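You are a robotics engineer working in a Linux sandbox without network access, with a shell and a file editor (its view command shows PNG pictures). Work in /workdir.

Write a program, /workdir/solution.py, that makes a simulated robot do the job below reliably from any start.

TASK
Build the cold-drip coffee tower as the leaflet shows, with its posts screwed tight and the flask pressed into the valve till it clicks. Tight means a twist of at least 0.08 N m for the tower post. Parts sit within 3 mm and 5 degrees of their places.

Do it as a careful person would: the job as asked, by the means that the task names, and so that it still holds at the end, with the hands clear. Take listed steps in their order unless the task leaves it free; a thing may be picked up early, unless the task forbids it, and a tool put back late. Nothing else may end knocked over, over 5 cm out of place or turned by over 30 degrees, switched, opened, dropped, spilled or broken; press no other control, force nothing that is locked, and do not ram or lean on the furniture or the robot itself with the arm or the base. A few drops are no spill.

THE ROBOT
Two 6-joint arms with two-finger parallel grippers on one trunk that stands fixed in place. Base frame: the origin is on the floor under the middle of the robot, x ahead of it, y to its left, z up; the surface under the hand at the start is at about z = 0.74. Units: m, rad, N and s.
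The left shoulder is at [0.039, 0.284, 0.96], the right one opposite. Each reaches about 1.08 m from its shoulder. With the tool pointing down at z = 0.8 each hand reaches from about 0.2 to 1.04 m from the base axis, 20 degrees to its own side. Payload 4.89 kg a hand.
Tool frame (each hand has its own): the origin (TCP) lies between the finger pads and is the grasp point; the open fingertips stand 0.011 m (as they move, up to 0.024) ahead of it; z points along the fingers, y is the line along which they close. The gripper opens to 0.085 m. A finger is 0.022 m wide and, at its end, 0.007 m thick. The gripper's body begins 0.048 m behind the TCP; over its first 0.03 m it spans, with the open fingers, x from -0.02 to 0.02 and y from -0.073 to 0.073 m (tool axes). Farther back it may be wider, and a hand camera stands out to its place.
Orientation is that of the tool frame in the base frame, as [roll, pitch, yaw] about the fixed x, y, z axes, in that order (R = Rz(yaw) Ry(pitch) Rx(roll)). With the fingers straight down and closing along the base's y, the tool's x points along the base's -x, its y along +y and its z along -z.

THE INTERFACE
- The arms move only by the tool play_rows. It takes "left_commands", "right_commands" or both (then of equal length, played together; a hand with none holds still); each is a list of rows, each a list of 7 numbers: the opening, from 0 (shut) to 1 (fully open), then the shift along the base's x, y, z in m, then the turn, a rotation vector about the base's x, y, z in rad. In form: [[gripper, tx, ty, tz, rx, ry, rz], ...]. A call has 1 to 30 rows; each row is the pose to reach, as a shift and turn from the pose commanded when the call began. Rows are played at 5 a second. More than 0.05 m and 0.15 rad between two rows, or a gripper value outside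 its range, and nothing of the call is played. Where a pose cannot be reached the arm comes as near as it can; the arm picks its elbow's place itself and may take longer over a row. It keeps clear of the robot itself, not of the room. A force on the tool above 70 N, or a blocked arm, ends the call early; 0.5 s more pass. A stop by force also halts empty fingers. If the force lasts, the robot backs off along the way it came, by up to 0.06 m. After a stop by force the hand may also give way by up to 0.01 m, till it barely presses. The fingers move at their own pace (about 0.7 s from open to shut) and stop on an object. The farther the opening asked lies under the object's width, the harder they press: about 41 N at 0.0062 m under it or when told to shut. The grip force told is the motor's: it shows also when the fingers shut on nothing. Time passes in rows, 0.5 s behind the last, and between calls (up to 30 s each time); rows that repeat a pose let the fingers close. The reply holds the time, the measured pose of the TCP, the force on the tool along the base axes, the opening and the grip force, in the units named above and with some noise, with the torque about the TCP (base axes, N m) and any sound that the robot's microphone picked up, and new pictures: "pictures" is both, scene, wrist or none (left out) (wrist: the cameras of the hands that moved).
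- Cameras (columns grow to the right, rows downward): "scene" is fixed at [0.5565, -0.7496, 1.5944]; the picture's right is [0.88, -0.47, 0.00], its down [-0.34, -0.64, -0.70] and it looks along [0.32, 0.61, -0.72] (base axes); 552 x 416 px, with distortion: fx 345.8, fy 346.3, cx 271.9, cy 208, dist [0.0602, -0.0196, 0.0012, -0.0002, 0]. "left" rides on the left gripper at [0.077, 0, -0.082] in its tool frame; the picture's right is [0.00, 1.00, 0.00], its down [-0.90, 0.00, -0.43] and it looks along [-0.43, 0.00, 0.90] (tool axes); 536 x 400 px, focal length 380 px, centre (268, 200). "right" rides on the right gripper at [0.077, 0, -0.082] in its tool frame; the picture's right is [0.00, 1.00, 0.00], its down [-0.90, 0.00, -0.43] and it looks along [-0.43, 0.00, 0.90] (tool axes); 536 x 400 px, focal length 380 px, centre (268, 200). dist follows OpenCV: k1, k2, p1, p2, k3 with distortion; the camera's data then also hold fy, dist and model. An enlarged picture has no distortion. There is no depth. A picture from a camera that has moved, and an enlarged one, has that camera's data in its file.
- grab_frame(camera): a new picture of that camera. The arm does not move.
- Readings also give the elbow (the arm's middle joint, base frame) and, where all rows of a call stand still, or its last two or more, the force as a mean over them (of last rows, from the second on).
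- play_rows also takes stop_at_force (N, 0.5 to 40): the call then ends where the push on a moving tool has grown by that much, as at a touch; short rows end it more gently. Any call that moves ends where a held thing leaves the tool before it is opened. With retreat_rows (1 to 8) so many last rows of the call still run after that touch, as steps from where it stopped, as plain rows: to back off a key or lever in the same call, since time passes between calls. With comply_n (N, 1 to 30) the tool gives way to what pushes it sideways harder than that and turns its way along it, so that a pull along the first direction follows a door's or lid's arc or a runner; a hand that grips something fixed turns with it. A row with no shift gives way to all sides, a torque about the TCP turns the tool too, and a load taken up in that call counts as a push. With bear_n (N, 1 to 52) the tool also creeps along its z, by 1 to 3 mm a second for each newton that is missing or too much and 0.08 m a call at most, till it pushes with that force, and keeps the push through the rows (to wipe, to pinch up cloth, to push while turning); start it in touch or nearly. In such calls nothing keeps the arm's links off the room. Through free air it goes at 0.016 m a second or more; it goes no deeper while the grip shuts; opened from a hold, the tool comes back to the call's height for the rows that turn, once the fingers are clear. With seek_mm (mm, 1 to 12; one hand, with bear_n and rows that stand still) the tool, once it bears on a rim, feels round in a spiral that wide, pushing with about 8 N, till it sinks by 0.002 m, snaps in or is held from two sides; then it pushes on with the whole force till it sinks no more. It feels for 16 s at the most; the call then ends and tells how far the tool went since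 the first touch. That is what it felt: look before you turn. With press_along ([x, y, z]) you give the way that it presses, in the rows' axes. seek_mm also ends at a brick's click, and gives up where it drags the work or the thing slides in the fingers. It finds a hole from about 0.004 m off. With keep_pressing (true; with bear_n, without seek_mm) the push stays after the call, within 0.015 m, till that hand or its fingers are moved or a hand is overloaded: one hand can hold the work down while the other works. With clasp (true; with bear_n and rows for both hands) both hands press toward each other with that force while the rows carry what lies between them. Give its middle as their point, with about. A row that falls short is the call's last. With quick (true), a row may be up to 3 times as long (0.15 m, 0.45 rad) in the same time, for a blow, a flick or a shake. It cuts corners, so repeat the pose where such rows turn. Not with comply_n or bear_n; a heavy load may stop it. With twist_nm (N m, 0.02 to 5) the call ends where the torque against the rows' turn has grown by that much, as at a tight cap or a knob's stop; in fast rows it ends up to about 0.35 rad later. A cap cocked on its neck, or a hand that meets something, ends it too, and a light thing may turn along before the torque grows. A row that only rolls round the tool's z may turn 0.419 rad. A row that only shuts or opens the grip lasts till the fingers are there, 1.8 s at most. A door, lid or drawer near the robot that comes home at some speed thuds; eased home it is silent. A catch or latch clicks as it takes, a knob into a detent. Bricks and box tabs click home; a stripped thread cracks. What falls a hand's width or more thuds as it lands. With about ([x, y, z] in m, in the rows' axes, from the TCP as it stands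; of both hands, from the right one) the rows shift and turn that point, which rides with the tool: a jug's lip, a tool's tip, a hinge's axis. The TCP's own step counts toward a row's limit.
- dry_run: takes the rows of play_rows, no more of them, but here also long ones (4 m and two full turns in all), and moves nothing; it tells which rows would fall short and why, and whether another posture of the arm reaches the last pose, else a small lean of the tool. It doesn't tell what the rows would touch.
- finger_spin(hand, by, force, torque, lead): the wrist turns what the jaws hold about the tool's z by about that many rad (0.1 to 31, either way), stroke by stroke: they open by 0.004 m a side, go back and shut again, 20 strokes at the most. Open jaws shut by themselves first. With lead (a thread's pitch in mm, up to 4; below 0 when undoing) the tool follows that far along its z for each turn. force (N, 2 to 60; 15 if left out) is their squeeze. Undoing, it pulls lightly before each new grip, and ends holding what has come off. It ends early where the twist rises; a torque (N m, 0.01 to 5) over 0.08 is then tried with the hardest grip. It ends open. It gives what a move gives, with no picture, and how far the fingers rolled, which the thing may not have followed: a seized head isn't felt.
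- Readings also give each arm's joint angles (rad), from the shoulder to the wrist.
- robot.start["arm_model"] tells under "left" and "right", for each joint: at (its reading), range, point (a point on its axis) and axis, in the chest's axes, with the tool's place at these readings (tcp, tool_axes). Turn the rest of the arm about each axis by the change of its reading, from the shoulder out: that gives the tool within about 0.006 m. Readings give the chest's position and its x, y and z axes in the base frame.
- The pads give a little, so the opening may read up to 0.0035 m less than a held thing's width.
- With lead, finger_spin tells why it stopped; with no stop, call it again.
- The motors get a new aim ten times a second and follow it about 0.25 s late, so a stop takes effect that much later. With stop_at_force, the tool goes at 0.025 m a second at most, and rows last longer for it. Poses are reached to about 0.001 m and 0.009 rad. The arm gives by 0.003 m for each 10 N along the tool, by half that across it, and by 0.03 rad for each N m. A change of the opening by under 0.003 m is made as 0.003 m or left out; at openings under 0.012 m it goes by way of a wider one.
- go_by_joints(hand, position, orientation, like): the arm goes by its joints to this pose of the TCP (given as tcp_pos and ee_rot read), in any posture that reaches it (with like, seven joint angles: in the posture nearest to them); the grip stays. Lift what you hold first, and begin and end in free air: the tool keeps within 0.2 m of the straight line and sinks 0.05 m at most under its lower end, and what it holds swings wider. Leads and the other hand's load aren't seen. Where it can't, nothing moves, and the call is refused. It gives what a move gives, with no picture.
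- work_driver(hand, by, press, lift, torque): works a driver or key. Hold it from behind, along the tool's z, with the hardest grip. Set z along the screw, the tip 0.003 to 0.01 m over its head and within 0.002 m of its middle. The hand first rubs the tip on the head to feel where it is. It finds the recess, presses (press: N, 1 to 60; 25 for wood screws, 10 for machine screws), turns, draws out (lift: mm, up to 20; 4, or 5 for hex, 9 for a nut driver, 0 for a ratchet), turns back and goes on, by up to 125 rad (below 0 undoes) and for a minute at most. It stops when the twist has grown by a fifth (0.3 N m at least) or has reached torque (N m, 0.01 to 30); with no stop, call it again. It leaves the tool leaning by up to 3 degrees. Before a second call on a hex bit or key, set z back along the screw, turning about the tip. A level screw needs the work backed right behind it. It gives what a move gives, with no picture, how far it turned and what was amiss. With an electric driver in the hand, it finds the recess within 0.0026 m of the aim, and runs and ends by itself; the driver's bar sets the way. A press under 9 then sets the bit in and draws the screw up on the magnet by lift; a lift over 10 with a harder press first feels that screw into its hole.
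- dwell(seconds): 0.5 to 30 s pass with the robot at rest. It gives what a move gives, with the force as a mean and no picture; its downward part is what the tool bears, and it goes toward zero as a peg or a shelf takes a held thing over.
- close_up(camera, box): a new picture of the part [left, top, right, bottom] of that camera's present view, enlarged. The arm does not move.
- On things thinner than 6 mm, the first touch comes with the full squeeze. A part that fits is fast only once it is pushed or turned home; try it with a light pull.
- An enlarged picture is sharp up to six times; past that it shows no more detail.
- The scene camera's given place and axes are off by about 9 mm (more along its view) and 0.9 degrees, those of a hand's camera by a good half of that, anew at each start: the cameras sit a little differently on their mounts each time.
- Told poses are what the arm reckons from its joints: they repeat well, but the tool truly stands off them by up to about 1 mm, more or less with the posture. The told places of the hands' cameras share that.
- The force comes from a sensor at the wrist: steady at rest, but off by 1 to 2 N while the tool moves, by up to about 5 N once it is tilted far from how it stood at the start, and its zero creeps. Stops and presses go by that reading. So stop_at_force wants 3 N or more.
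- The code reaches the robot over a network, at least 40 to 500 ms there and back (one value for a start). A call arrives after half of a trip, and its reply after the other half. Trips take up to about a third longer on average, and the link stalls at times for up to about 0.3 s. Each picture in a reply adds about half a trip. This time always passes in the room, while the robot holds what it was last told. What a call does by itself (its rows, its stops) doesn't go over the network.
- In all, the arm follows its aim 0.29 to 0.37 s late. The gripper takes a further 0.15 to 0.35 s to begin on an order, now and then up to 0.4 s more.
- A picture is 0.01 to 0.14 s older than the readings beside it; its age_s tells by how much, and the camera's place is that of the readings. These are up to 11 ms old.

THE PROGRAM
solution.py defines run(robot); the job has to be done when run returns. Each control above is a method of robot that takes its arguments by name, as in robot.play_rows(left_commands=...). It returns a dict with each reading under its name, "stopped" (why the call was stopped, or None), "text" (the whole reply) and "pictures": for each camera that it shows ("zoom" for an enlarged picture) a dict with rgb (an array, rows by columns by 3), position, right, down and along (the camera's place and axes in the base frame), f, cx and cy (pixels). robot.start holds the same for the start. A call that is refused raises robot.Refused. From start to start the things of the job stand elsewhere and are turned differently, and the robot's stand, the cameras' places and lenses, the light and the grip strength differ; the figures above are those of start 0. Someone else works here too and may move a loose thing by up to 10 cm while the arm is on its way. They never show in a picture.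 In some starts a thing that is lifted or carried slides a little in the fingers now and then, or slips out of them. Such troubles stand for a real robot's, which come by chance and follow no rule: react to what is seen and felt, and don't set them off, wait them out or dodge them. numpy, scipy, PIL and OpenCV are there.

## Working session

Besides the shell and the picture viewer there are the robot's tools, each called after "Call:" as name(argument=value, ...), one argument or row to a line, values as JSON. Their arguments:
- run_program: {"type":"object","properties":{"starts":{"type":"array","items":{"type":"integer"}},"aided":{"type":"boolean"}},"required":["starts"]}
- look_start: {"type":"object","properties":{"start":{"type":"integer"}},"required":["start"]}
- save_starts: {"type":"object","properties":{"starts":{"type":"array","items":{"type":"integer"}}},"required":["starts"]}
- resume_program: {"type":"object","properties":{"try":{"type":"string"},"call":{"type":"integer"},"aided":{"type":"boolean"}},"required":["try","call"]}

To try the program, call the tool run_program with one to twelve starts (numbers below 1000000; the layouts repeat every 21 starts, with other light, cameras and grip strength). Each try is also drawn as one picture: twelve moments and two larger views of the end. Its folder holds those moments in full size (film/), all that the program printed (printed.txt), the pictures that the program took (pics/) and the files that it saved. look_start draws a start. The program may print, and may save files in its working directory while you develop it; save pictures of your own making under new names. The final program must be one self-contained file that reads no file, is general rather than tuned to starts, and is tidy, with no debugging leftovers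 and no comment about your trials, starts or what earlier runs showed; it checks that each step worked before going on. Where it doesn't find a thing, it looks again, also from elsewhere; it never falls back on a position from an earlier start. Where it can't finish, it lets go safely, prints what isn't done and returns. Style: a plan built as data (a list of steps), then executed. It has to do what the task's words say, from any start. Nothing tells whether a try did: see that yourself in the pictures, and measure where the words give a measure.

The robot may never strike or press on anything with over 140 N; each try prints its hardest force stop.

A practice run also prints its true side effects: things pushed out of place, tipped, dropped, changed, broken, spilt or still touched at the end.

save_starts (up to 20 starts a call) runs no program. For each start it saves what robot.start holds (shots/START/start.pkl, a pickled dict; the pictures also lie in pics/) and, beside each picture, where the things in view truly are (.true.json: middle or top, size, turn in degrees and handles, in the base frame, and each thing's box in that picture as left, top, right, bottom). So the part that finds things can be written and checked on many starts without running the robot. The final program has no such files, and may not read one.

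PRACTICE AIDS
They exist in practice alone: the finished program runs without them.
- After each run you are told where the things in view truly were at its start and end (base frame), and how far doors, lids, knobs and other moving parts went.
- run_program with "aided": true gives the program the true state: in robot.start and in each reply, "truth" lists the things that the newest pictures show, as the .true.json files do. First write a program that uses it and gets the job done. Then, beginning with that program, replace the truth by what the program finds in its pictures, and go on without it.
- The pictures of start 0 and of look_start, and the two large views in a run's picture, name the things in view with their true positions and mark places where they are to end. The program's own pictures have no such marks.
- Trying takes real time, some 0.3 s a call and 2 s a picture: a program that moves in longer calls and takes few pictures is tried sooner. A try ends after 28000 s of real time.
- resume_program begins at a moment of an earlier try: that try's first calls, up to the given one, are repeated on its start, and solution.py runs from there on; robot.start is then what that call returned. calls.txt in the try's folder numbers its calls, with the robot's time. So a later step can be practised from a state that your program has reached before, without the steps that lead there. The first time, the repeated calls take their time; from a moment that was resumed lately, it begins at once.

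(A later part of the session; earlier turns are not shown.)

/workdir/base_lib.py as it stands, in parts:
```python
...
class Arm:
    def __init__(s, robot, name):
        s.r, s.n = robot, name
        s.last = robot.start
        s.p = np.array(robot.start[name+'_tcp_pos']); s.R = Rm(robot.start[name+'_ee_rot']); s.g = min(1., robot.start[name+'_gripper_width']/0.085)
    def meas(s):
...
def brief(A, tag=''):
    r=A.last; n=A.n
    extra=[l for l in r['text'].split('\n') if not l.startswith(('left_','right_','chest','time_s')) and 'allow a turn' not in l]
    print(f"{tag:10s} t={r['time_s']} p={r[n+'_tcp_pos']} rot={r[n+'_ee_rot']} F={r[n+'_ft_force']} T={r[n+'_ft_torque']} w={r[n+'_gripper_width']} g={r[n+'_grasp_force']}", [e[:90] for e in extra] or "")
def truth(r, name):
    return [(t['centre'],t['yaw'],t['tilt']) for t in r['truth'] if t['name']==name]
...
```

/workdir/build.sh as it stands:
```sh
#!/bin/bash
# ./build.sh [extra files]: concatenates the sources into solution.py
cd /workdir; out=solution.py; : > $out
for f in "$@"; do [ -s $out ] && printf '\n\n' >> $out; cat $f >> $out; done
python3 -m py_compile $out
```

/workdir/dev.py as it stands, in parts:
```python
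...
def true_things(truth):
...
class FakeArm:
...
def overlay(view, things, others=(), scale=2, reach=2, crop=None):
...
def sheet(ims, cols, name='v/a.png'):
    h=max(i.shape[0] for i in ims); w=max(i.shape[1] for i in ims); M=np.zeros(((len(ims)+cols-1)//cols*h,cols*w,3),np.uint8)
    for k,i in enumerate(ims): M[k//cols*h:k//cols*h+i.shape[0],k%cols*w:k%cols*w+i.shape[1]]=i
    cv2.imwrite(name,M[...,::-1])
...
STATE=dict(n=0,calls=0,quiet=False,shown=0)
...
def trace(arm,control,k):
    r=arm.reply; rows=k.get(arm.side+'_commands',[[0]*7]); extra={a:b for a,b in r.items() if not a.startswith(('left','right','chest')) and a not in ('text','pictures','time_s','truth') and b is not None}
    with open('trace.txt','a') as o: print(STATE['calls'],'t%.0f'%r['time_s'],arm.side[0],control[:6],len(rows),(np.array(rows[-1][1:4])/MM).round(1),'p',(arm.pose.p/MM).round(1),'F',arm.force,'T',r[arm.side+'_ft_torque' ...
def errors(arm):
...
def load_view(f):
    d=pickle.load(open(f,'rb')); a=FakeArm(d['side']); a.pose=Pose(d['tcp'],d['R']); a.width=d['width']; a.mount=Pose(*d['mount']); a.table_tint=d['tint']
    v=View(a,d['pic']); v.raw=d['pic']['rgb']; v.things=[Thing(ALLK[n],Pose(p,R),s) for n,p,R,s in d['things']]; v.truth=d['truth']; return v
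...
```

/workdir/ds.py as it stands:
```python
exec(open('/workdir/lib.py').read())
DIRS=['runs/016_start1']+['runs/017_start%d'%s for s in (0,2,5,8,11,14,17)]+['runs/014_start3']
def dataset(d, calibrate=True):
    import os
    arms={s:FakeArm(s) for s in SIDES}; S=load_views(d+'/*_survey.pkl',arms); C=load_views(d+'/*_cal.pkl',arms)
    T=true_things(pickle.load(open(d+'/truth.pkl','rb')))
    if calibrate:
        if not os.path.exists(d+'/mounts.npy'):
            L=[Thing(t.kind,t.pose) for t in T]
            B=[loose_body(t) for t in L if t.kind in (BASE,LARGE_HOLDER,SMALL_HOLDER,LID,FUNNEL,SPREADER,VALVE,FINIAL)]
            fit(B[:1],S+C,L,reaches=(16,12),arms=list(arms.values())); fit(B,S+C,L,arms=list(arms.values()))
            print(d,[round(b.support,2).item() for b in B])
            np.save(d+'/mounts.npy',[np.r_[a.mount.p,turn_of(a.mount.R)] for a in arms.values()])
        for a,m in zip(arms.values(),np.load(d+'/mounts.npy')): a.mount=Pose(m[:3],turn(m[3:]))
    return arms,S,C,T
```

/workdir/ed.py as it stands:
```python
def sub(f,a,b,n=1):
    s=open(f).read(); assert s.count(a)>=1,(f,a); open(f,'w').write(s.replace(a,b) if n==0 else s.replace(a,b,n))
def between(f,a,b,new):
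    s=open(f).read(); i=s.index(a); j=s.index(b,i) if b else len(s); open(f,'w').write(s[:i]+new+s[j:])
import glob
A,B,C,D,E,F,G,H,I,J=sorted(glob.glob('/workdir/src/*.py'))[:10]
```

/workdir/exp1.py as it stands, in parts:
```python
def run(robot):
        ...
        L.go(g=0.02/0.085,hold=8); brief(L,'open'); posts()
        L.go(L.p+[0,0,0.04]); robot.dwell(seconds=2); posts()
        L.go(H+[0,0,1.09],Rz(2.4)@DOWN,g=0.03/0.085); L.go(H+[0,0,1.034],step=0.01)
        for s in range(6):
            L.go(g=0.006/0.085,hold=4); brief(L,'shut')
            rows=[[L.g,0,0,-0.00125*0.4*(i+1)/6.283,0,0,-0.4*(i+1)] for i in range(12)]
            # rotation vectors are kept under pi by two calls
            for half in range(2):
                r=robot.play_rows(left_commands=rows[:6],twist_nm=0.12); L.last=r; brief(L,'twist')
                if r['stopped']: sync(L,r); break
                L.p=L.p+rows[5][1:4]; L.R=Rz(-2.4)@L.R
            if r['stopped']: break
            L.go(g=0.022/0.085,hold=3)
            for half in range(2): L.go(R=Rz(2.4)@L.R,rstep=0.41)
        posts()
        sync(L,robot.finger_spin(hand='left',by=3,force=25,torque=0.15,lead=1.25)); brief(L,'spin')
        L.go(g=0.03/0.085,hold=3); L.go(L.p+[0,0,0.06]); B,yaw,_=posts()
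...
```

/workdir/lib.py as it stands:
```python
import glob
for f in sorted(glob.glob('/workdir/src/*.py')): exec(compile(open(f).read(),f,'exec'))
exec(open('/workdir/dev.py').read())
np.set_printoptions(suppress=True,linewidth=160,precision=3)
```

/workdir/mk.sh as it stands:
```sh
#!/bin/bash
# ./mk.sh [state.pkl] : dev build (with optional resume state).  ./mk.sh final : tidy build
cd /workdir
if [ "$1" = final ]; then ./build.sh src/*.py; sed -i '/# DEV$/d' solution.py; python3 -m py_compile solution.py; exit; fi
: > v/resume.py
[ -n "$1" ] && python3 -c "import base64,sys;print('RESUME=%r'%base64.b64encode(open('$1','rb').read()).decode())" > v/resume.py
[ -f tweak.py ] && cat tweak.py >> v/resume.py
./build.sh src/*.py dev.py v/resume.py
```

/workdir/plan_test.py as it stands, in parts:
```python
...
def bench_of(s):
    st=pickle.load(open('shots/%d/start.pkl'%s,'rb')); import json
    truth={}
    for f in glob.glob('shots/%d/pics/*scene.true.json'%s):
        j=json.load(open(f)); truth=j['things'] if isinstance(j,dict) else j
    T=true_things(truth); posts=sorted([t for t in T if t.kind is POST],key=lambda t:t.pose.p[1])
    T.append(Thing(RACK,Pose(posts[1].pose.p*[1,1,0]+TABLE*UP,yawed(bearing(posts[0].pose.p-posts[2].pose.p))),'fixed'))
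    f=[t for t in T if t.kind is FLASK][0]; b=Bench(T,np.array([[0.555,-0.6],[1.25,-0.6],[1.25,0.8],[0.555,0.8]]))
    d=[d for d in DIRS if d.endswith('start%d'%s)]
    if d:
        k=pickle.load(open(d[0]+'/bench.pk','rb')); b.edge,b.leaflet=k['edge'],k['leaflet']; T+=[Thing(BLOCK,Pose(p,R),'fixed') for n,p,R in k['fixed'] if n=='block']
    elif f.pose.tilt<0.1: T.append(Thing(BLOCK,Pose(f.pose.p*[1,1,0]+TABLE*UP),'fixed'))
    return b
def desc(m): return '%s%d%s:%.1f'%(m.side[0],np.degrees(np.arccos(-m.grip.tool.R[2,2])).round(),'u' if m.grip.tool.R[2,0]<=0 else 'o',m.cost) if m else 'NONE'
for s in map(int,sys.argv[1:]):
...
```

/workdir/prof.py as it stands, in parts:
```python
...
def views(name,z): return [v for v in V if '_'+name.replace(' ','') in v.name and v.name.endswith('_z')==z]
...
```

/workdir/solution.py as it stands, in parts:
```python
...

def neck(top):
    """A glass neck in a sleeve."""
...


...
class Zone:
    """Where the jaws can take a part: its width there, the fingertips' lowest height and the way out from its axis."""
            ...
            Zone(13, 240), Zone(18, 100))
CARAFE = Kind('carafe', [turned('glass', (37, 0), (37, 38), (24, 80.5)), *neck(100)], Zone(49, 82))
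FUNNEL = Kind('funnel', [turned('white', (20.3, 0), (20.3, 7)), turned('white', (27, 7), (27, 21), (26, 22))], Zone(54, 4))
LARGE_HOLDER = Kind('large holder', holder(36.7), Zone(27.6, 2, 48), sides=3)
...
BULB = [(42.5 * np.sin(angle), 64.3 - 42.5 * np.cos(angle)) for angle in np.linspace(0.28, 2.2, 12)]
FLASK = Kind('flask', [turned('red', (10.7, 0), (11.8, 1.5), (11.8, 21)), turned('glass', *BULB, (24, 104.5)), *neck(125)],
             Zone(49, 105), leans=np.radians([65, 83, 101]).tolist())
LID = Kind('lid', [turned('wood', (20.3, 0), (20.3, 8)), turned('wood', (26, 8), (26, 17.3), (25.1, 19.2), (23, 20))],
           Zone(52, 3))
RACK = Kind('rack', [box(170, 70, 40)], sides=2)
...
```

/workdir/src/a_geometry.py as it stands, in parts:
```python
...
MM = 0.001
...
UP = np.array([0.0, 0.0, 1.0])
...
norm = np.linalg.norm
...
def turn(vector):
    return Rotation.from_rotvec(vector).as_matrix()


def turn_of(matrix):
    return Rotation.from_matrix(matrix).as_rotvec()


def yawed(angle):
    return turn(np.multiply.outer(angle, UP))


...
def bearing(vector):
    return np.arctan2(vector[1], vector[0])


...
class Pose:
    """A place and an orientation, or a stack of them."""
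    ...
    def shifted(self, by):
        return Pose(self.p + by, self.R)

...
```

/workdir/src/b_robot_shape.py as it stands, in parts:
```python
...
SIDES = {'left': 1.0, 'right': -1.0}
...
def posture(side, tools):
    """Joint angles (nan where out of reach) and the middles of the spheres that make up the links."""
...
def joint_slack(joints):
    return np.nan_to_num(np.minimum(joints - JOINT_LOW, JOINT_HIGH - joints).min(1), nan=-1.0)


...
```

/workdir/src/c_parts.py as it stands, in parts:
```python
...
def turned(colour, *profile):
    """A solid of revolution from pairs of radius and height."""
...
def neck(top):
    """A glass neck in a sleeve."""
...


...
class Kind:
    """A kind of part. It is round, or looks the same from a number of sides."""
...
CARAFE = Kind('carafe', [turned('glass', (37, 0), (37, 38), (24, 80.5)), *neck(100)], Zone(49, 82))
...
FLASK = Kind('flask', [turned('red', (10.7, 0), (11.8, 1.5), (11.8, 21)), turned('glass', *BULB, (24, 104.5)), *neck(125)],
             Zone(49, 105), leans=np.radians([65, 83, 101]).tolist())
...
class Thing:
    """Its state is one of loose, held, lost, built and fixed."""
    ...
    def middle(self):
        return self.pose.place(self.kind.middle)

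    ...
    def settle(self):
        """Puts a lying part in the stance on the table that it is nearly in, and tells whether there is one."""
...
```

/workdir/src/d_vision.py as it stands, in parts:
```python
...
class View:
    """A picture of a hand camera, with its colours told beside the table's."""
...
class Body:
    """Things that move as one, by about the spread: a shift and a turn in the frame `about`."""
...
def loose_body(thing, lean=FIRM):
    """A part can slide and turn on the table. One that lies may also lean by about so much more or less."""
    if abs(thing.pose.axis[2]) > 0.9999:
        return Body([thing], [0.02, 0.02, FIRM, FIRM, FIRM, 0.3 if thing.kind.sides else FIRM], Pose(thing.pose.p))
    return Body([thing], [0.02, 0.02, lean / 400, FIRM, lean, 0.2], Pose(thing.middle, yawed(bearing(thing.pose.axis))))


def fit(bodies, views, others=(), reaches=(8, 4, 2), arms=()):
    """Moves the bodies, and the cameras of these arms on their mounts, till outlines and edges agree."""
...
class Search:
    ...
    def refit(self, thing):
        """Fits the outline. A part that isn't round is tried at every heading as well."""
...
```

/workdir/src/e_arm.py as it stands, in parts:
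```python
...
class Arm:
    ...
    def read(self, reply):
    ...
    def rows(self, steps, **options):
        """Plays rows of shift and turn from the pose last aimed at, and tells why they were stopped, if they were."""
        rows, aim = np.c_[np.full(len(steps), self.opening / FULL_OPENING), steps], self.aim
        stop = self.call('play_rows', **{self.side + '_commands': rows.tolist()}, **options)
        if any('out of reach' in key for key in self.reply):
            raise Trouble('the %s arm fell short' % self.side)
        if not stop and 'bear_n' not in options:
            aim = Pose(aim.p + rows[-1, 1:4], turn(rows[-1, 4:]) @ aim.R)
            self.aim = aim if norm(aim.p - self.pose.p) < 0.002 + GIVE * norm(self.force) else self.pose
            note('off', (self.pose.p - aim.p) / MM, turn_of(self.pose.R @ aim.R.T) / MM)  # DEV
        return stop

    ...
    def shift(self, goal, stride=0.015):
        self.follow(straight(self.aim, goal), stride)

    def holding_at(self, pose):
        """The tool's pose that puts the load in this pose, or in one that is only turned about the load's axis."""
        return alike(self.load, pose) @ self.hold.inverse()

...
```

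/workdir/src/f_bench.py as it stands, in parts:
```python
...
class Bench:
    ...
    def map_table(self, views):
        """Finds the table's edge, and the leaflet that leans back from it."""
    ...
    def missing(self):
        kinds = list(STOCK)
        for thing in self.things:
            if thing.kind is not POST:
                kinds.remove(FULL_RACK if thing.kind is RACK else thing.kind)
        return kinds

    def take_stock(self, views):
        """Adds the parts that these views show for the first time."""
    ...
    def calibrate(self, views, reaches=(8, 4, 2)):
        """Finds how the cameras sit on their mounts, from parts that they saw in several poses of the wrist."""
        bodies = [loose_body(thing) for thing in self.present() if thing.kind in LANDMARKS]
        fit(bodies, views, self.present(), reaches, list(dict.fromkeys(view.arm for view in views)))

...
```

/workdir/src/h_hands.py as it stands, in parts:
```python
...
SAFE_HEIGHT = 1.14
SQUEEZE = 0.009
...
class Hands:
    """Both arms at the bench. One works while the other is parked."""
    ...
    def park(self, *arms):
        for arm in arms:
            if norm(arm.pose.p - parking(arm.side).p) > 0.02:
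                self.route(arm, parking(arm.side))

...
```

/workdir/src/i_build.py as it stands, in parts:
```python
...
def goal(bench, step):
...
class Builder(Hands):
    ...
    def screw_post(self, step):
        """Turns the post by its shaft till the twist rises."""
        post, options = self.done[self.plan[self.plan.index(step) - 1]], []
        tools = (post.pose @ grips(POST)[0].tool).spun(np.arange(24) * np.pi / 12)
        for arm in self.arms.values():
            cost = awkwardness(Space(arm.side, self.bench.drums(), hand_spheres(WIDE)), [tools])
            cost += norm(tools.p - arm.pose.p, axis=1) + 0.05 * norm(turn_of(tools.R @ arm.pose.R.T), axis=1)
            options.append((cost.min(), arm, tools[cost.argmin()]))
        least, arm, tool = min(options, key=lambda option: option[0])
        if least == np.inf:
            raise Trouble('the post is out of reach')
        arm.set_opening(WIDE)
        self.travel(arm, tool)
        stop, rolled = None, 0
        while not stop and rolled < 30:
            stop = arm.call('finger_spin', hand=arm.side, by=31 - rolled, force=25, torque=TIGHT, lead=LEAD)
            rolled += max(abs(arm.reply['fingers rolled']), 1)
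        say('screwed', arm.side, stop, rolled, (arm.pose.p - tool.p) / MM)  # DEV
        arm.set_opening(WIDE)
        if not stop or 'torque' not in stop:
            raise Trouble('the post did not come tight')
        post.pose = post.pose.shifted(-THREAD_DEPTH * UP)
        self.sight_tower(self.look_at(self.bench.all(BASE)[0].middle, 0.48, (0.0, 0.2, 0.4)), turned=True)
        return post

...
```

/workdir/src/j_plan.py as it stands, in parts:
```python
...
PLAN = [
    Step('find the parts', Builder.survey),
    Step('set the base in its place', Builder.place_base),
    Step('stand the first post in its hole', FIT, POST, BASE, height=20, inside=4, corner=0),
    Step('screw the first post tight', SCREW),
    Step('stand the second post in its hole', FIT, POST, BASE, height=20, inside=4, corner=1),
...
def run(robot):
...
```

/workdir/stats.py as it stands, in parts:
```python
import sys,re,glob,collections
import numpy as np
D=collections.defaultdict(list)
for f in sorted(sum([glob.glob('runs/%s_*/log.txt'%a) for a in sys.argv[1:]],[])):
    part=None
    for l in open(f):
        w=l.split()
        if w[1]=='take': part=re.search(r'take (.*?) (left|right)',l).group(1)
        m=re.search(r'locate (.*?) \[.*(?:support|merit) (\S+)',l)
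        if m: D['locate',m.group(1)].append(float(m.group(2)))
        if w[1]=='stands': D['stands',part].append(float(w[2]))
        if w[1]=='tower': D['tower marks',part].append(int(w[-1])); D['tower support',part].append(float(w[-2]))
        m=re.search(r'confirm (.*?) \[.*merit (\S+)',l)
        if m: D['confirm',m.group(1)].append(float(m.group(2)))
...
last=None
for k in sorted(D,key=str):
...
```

```bash
cd /workdir; cat > survey_test.py <<'E'
exec(open('lib.py').read())
import sys,resource
STATE['quiet']=True
for d in sys.argv[1:]:
    t0=time.process_time(); arms={s:FakeArm(s) for s in SIDES}; views=[]; truth={}
    last=int(open('runs/%s/log.txt'%d).read().split('\n')[1].split()[0].split('/')[1]) if 'mounts' in open('runs/%s/log.txt'%d).read().split('\n')[1] else 20
    def nxt():
        k=pickle.load(open('runs/%s/view%03d.pkl'%(d,len(views)+1),'rb')); a=arms[k['side']]; a.pose=Pose(k['tcp'],k['R']); a.width=k['width']; views.append(View(a,k['pic']))
        for x in k['truth'] or []: truth[x['name'],round(x['centre'][0],2),round(x['centre'][1],2)]=x
    b=Bench()
    for _ in range(8): nxt()
    b.map_table(views); b.take_stock(views); b.calibrate(views); miss=[k.name for k in b.missing()]
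    while len(views)<last: nxt()
    if miss: b.take_stock(views)
    b.calibrate(views); b.refit(views); b.calibrate(views); b.map_table(views)
    T=true_things(truth.values()); print(d,'missing',miss,[k.name for k in b.missing()],'cpu',round(time.process_time()-t0),'MB',resource.getrusage(0).ru_maxrss//1024)
    out=[]
    for t in b.things:
        c=[u for u in T if u.kind is t.kind]
        if c:
            u=min(c,key=lambda u:norm(u.middle-t.middle)); e=(t.middle-u.middle)/MM
            if norm(e)>2.5 or t.kind is FLASK: out.append('%s %s tilt %.1f/%.1f'%(t.kind.name,e.round(1),np.degrees(t.pose.tilt),np.degrees(u.pose.tilt)))
    print('   ',*out,sep='; ')
E
(python3 survey_test.py 022_start0 022_start1 > v/o1 2>&1 & python3 survey_test.py 022_start2 022_start3 > v/o2 2>&1; wait); cat v/o1 v/o2
cat > v/t.py <<'E'
exec(open('lib.py').read())
STATE['quiet']=True
for n in (94,95,99):
    v=load_view('runs/022_start2/view%03d.pkl'%n); t=[t for t in v.things if t.kind is FLASK][0]; t.settle()
    b=fit([loose_body(t)],[v],v.things,(16,8,4,2)); print(n,t.middle,np.degrees(bearing(t.pose.axis)),np.degrees(t.pose.tilt),b.merit,b.support)
print(np.degrees(np.arctan2(37,29)))
E
python3 v/t.py
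```

```text
022_start0 missing [] [] cpu 37 MB 278
   ; flask [-0.7  0.5  0.8] tilt 65.0/65.7
022_start1 missing [] [] cpu 35 MB 289
   ; flask [1.1 0.1 0. ] tilt 0.0/0.0
022_start2 missing [] [] cpu 38 MB 279
   ; flask [1.7 2.  0.8] tilt 65.0/65.9; lid [ 2.2  1.2 -0. ] tilt 0.0/0.0; finial [2.4 1.1 0. ] tilt 0.0/0.0
022_start3 missing [] [] cpu 34 MB 281
   ; flask [ 0.3 -0.2 -0.7] tilt 83.0/83.3
94 [ 0.947 -0.271  0.782] 53.33439703284633 65.00000001999696 0.5791741365433791 0.5502958579881657
95 [ 0.945 -0.268  0.782] 52.671910926335066 65.00000000328372 0.58696842743365 0.4175257731958763
99 [ 0.947 -0.265  0.782] 51.321581545254844 64.9999999966428 0.4289654745037995 0.350253807106599
51.91122711902468
```

```bash
cd /workdir; rm -f v/a.png; cat > v/t.py <<'E'
exec(open('lib.py').read())
STATE['quiet']=True; ims=[]
for n in (94,95,99):
    v=load_view('runs/022_start2/view%03d.pkl'%n); t=[t for t in v.things if t.kind is FLASK][0]; t.settle()
    b=fit([loose_body(t)],[v],v.things,(16,8,4,2)); ims.append(overlay(v,[t],v.things,scale=2,crop=500)); print(b.merit,t.middle)
    print([(x['centre'],x['handles'],x['tilt']) for x in v.truth if x['name']=='water flask'])
sheet(ims,3)
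E
python3 v/t.py
```

```text
0.5791741365433791 [ 0.947 -0.271  0.782]
[([0.943, -0.271, 0.781], [[0.972, -0.234, 0.802]], 65)]
0.58696842743365 [ 0.945 -0.268  0.782]
[([0.943, -0.271, 0.781], [[0.972, -0.234, 0.802]], 65)]
0.4289654745037995 [ 0.947 -0.265  0.782]
[([0.944, -0.267, 0.781], [[0.975, -0.232, 0.802]], 65)]
```

View /workdir/v/a.png

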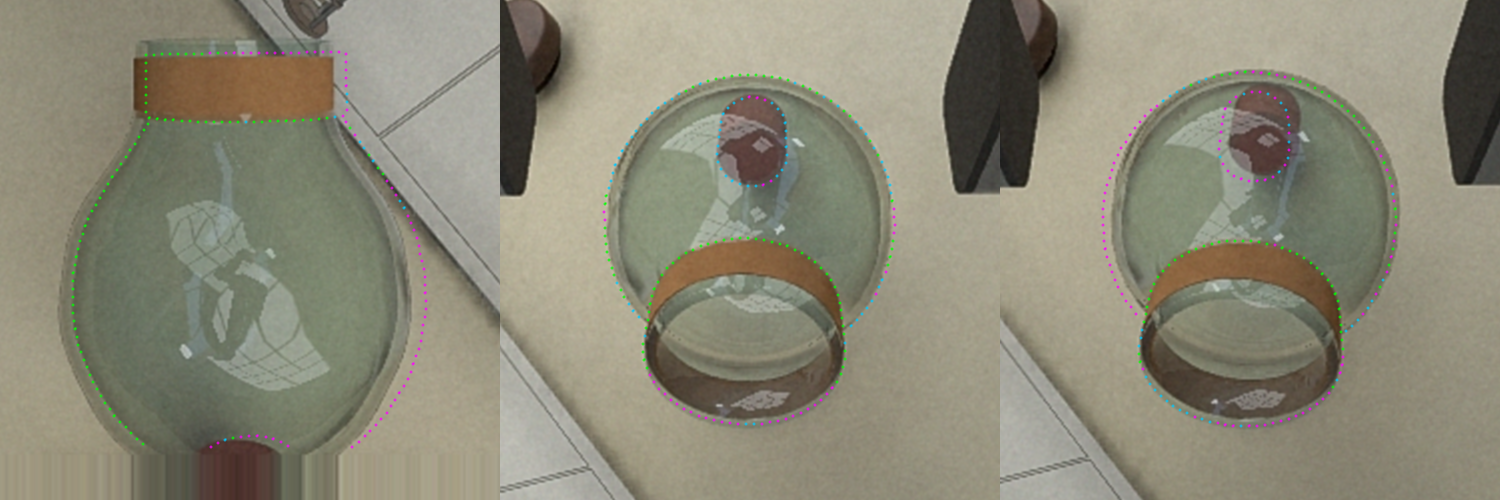

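```bash
cd /workdir; cat > v/t.py <<'E'
exec(open('lib.py').read())
STATE['quiet']=True
vs=[load_view('runs/022_start2/view%03d.pkl'%n) for n in (94,95,99)]
def kind(R,c,top):
    k=Kind('f',[turned('red',(10.7,0),(11.8,1.5),(11.8,21)),turned('glass',*[(R*np.sin(a),c-R*np.cos(a)) for a in np.linspace(0.28,2.2,12)],top),*neck(125)],leans=FLASK.leans); return k
rng=np.random.default_rng(0)
for args in ((42.5,64.3,(24,104.5)),(39.5,64.3,(21,104.5)),(39,64.3,(21,104)),(39.5,63.5,(21,103))):
    k=kind(*args); out=[]
    for v in vs:
        t=[t for t in v.things if t.kind is FLASK][0]; t.settle(); others=[u for u in v.things if u is not t]; R=[]
        for i in range(8):
            g=Thing(k,Pose(t.middle+rng.normal(0,.003,3)*[1,1,0],yawed(rng.normal(0,.05)))@t.pose.shifted(-t.middle))
            b=fit([loose_body(g)],[v],others,(16,8,4,2)); R.append([*(g.middle[:2]/MM-[943,-271]),np.degrees(bearing(g.pose.axis)),b.support,b.snugness])
        print(args,np.median(R,0),np.ptp(R,axis=0)[:3])
print('carafe')
vs=[load_view('runs/022_start%d/view%03d.pkl'%a) for a in ((3,21),(3,24),(0,21),(1,45),(2,41))]
for prof in ([(37,0),(37,38),(24,80.5)],[(34,4),(34,38),(21,80.5)],[(34.5,3),(34.5,38),(21.5,80.5)]):
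    k=Kind('c',[turned('glass',*prof),*neck(100)])
    for v in vs:
        t=[t for t in v.things if t.kind is CARAFE][0]; others=[u for u in v.things if u is not t]; R=[]
        for i in range(6):
            g=Thing(k,t.pose.shifted(rng.normal(0,.003,3)*[1,1,0]))
            b=fit([loose_body(g)],[v],others,(16,8,4,2)); R.append([*((g.middle-t.middle)[:2]/MM),b.support,b.snugness])
        print(prof[0],np.median(R,0),np.ptp(R,axis=0)[:2])
E
python3 v/t.py
```

```text
(42.5, 64.3, (24, 104.5)) [ 3.641  0.231 53.396  0.553  0.614] [0.067 0.05  0.221]
(42.5, 64.3, (24, 104.5)) [ 1.686  2.755 52.678  0.42   0.754] [0.048 0.017 0.029]
(42.5, 64.3, (24, 104.5)) [ 2.541  6.626 49.244  0.385  0.584] [2.273 1.713 3.474]
(39.5, 64.3, (21, 104.5)) [ 0.895  2.292 53.215  0.763  0.669] [0.025 0.025 0.083]
(39.5, 64.3, (21, 104.5)) [ 1.591  2.588 52.655  0.602  0.675] [0.044 0.05  0.042]
(39.5, 64.3, (21, 104.5)) [ 2.03   6.604 48.711  0.575  0.605] [0.177 0.081 0.159]
(39, 64.3, (21, 104)) [ 0.571  2.457 53.047  0.743  0.629] [0.005 0.005 0.015]
(39, 64.3, (21, 104)) [ 1.46   2.572 52.523  0.665  0.818] [0.005 0.003 0.01 ]
(39, 64.3, (21, 104)) [ 2.009  6.747 48.65   0.604  0.774] [0.018 0.011 0.018]
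(39.5, 63.5, (21, 103)) [ 1.219  2.311 53.7    0.694  0.618] [0.071 0.409 5.479]
(39.5, 63.5, (21, 103)) [ 1.579  2.56  52.651  0.651  0.643] [0.04  0.019 0.043]
(39.5, 63.5, (21, 103)) [ 1.931  6.754 48.554  0.596  0.651] [0.18  0.028 0.185]
carafe
(37, 0) [0.185 0.304 0.545 0.955] [0.004 0.002]
(37, 0) [-0.173  0.419  0.565  0.849] [0.004 0.004]
(37, 0) [ 0.1   -0.103  0.57   0.94 ] [0.002 0.003]
(37, 0) [-0.614 -0.403  0.497  0.899] [0.002 0.004]
(37, 0) [-0.292  0.57   0.563  0.909] [0.004 0.002]
(34, 4) [0.199 0.321 0.644 0.879] [0.001 0.001]
(34, 4) [-0.108  0.368  0.871  0.909] [0.004 0.004]
(34, 4) [ 0.124 -0.113  0.739  0.868] [0.002 0.002]
(34, 4) [-0.586 -0.381  0.633  0.873] [0.003 0.003]
(34, 4) [-0.261  0.584  0.612  0.897] [0.009 0.002]
(34.5, 3) [0.228 0.334 0.628 0.757] [0.003 0.004]
(34.5, 3) [-0.065  0.367  0.856  0.71 ] [0.003 0.004]
(34.5, 3) [ 0.118 -0.1    0.697  0.742] [0.002 0.003]
(34.5, 3) [-0.598 -0.387  0.604  0.693] [0.004 0.003]
(34.5, 3) [-0.279  0.585  0.618  0.74 ] [0.004 0.005]
```

```bash
cd /workdir; cat > v/e.py <<'E'
exec(open('ed.py').read())
sub(C,'''def neck(top):
    """A glass neck in a sleeve."""
    return [turned('tan', (24.5, top - 18.8), (24.5, top - 4)), turned(None, (24, top - 4), (24, top))]
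''','''def bulb(radius):
    return [(radius * np.sin(angle), 64.3 - radius * np.cos(angle)) for angle in np.linspace(0.28, 2.2, 12)]


def vessel(outer, inner, top):
    """Glass, which shows its colour only within its inner wall, and a neck in a sleeve."""
    return [turned(None, *outer), replace(turned('glass', *inner), drums=[]),
            turned('tan', (24.5, top - 18.8), (24.5, top - 4)), turned(None, (24, top - 4), (24, top))]
''')
between(C,"CARAFE = ","FUNNEL = ","""CARAFE = Kind('carafe', vessel([(37, 0), (37, 38), (24, 80.5)], [(34, 4), (34, 38), (21, 80.5)], 100), Zone(49, 82))
""")
between(C,"BULB = ","LID = ","""FLASK = Kind('flask', [turned('red', (10.7, 0), (11.8, 1.5), (11.8, 21)),
                       *vessel(bulb(42.5) + [(24, 104.5)], bulb(39.1) + [(21, 104)], 125)],
             Zone(49, 105), leans=np.radians([65, 83, 101]).tolist())
""")
E
python3 v/e.py && ./mk.sh && (python3 survey_test.py 022_start0 022_start1 > v/o1 2>&1 & python3 survey_test.py 022_start2 022_start3 > v/o2 2>&1; wait); cat v/o1 v/o2; python3 -m pyflakes solution.py 2>/dev/null | head
```

```text
022_start0 missing [] [] cpu 38 MB 275
   ; flask [-0.5  0.5  0.8] tilt 65.0/65.7
022_start1 missing [] [] cpu 30 MB 279
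   ; flask [1.1 0.  0. ] tilt 0.0/0.0
022_start2 missing [] [] cpu 39 MB 282
   ; flask [1.7 2.2 0.8] tilt 65.0/65.9; lid [ 2.2  1.2 -0. ] tilt 0.0/0.0; finial [2.4 1.1 0. ] tilt 0.0/0.0
022_start3 missing [] [] cpu 28 MB 282
   ; flask [ 0.3 -0.1 -0.7] tilt 83.0/83.3
```

```bash
cd /workdir; cat > dry.py <<'E'
"""Offline walk through the whole plan with a kinematic stand-in for the robot and blank pictures."""
exec(open('plan_test.py').read().split('def desc')[0])
import os,traceback
class Fake:
    class Refused(Exception): pass
    def __init__(s,start):
        s.pose={k:Pose(np.array(start[k+'_tcp_pos']),Rotation.from_euler('xyz',start[k+'_ee_rot']).as_matrix()) for k in SIDES}; s.w={k:.085 for k in SIDES}; s.t=0; s.start=s.reply(); s.least=1
    def reply(s,**more):
        r=dict(stopped=None,text='',time_s=s.t,pictures={k:dict(rgb=np.full((400,536,3),130,np.uint8),f=380,cx=268,cy=200) for k in SIDES})
        for k in SIDES: r.update({k+'_tcp_pos':s.pose[k].p,k+'_ee_rot':Rotation.from_matrix(s.pose[k].R).as_euler('xyz'),k+'_ft_force':np.zeros(3),k+'_ft_torque':np.zeros(3),k+'_gripper_width':s.w[k]})
        r.update(more); return r
    def play_rows(s,**k):
        side='left' if 'left_commands' in k else 'right'; rows=np.array(k[side+'_commands']); assert 1<=len(rows)<=30
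        P=Pose(s.pose[side].p+rows[:,1:4],turn(rows[:,4:])@s.pose[side].R); allp=np.vstack([s.pose[side].p,P.p]); allR=np.concatenate([s.pose[side].R[None],P.R])
        assert norm(np.diff(allp,axis=0),axis=1).max()<0.05 and norm(turn_of(allR[1:]@np.swapaxes(allR[:-1],1,2)),axis=1).max()<0.15
        s.least=min(s.least,joint_slack(posture(side,P)[0]).min())
        s.pose[side]=P[-1]; o=rows[-1,0]*.085; s.t+=len(rows)*.2+1
        if abs(o-s.o.get(side,-1))>1e-9: s.w[side]=o+SQUEEZE if s.closing else o
        s.o[side]=o; return s.reply(heard='click')
    o={}; closing=False
    def finger_spin(s,**k): return s.reply(stopped='torque asked',**{'fingers rolled':18.4})
Body.merit=property(lambda s:0.8); Body.found=property(lambda s:True); View.lacks=lambda s,t:False
def fit(bodies,*a,**k): bodies[0].marks=50; return bodies[0]
def show(*a): pass
def remember(a): pass
def trace(*a): pass
def note(*a): pass
def checkpoint(*a): pass
Bench.search=lambda s,t,v,f:True
so=Arm.set_opening
def set_opening(a,o): R.closing=sys._getframe(1).f_code.co_name=='take' and o<a.opening; so(a,o); R.closing=False
Arm.set_opening=set_opening
fe=Arm.feel
def feel(a,goal,force=5,stride=.005): fe(a,goal.shifted(UP*{.002:.008,.0015:.008}.get(stride,0)),force,stride); return stride in(.002,.0015)
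Arm.feel=feel
def lower(s,arm,place,slack): arm.shift(arm.holding_at(place)); return True
Builder.lower=lower; Builder.gauge=lambda *a:None
tk=Hands.take
def take(s,t,m): OUT.append('%s %s%d%s'%(t.kind.name[:3],m.side[0],np.degrees(np.arccos(-m.grip.tool.R[2,2])).round(),'u' if m.grip.tool.R[2,0]<=0 else 'o')); return tk(s,t,m)
Hands.take=take
def survey(s,step):
    for arm in s.arms.values(): arm.shift(Pose(np.r_[arm.pose.p[:2],max(SAFE_HEIGHT,arm.pose.p[2])],arm.pose.R),0.04); arm.table_tint=np.zeros(2)
    s.bench=bench_of(S); [t.settle() for t in s.bench.things]; s.park(*s.arms.values())
PLAN[0].action=survey
def restore(b): pass
for S in map(int,sys.argv[1:]):
    R=Fake(pickle.load(open('shots/%d/start.pkl'%S,'rb'))); R.o={}; OUT=[]; t0=time.process_time(); print('==',S,flush=True)
    try: run(R)
    except Exception: traceback.print_exc()
    print('  ',', '.join(OUT),'| sim %.0f cpu %.0f slack %.2f'%(R.t,time.process_time()-t0,R.least),flush=True)
E
(timeout 500 python3 dry.py 2 > v/o1 2>&1 & timeout 500 python3 dry.py 3 > v/o2 2>&1; wait); cat v/o1 v/o2
```

```text
== 2
/workdir/src/i_build.py:194: RuntimeWarning: invalid value encountered in arccos
  say('recess at', (arm.pose.p - tool.p) / MM, arm.side, 'tilt', np.degrees(np.arccos(-tool.R[2, 2])))  # DEV
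   fin l0u, pos l25o, pos l25o, pos l25o, car r0u, fun r0u, lar l25u, cup r0u, spr r0u, sma l0u, fin r0u, fin l25o, fin l12u, val r25o, fla r65u, lid r25o | sim 697 cpu 239 slack 0.01
== 3
   car r0u, val r12o, pos l25o, pos l12o, pos l12o, car r0u, fun r0u, lar l25u, cup r0u, spr l12o, sma l0u, fin r12o, fin l0u, fin l12o, val r12o, fla r35o, lid r25o | sim 721 cpu 290 slack 0.10
```

```bash
cd /workdir; ./mk.sh; rm -rf v/dry; mkdir v/dry; cp -r src dev.py lib.py ds.py plan_test.py dry.py v/dry/; nohup nice -n 19 python3 dry.py 8 9 10 11 12 13 14 15 16 17 18 19 > v/dry.out 2>&1 &
sleep 3; cat v/dry.out
```

```text
== 8
```

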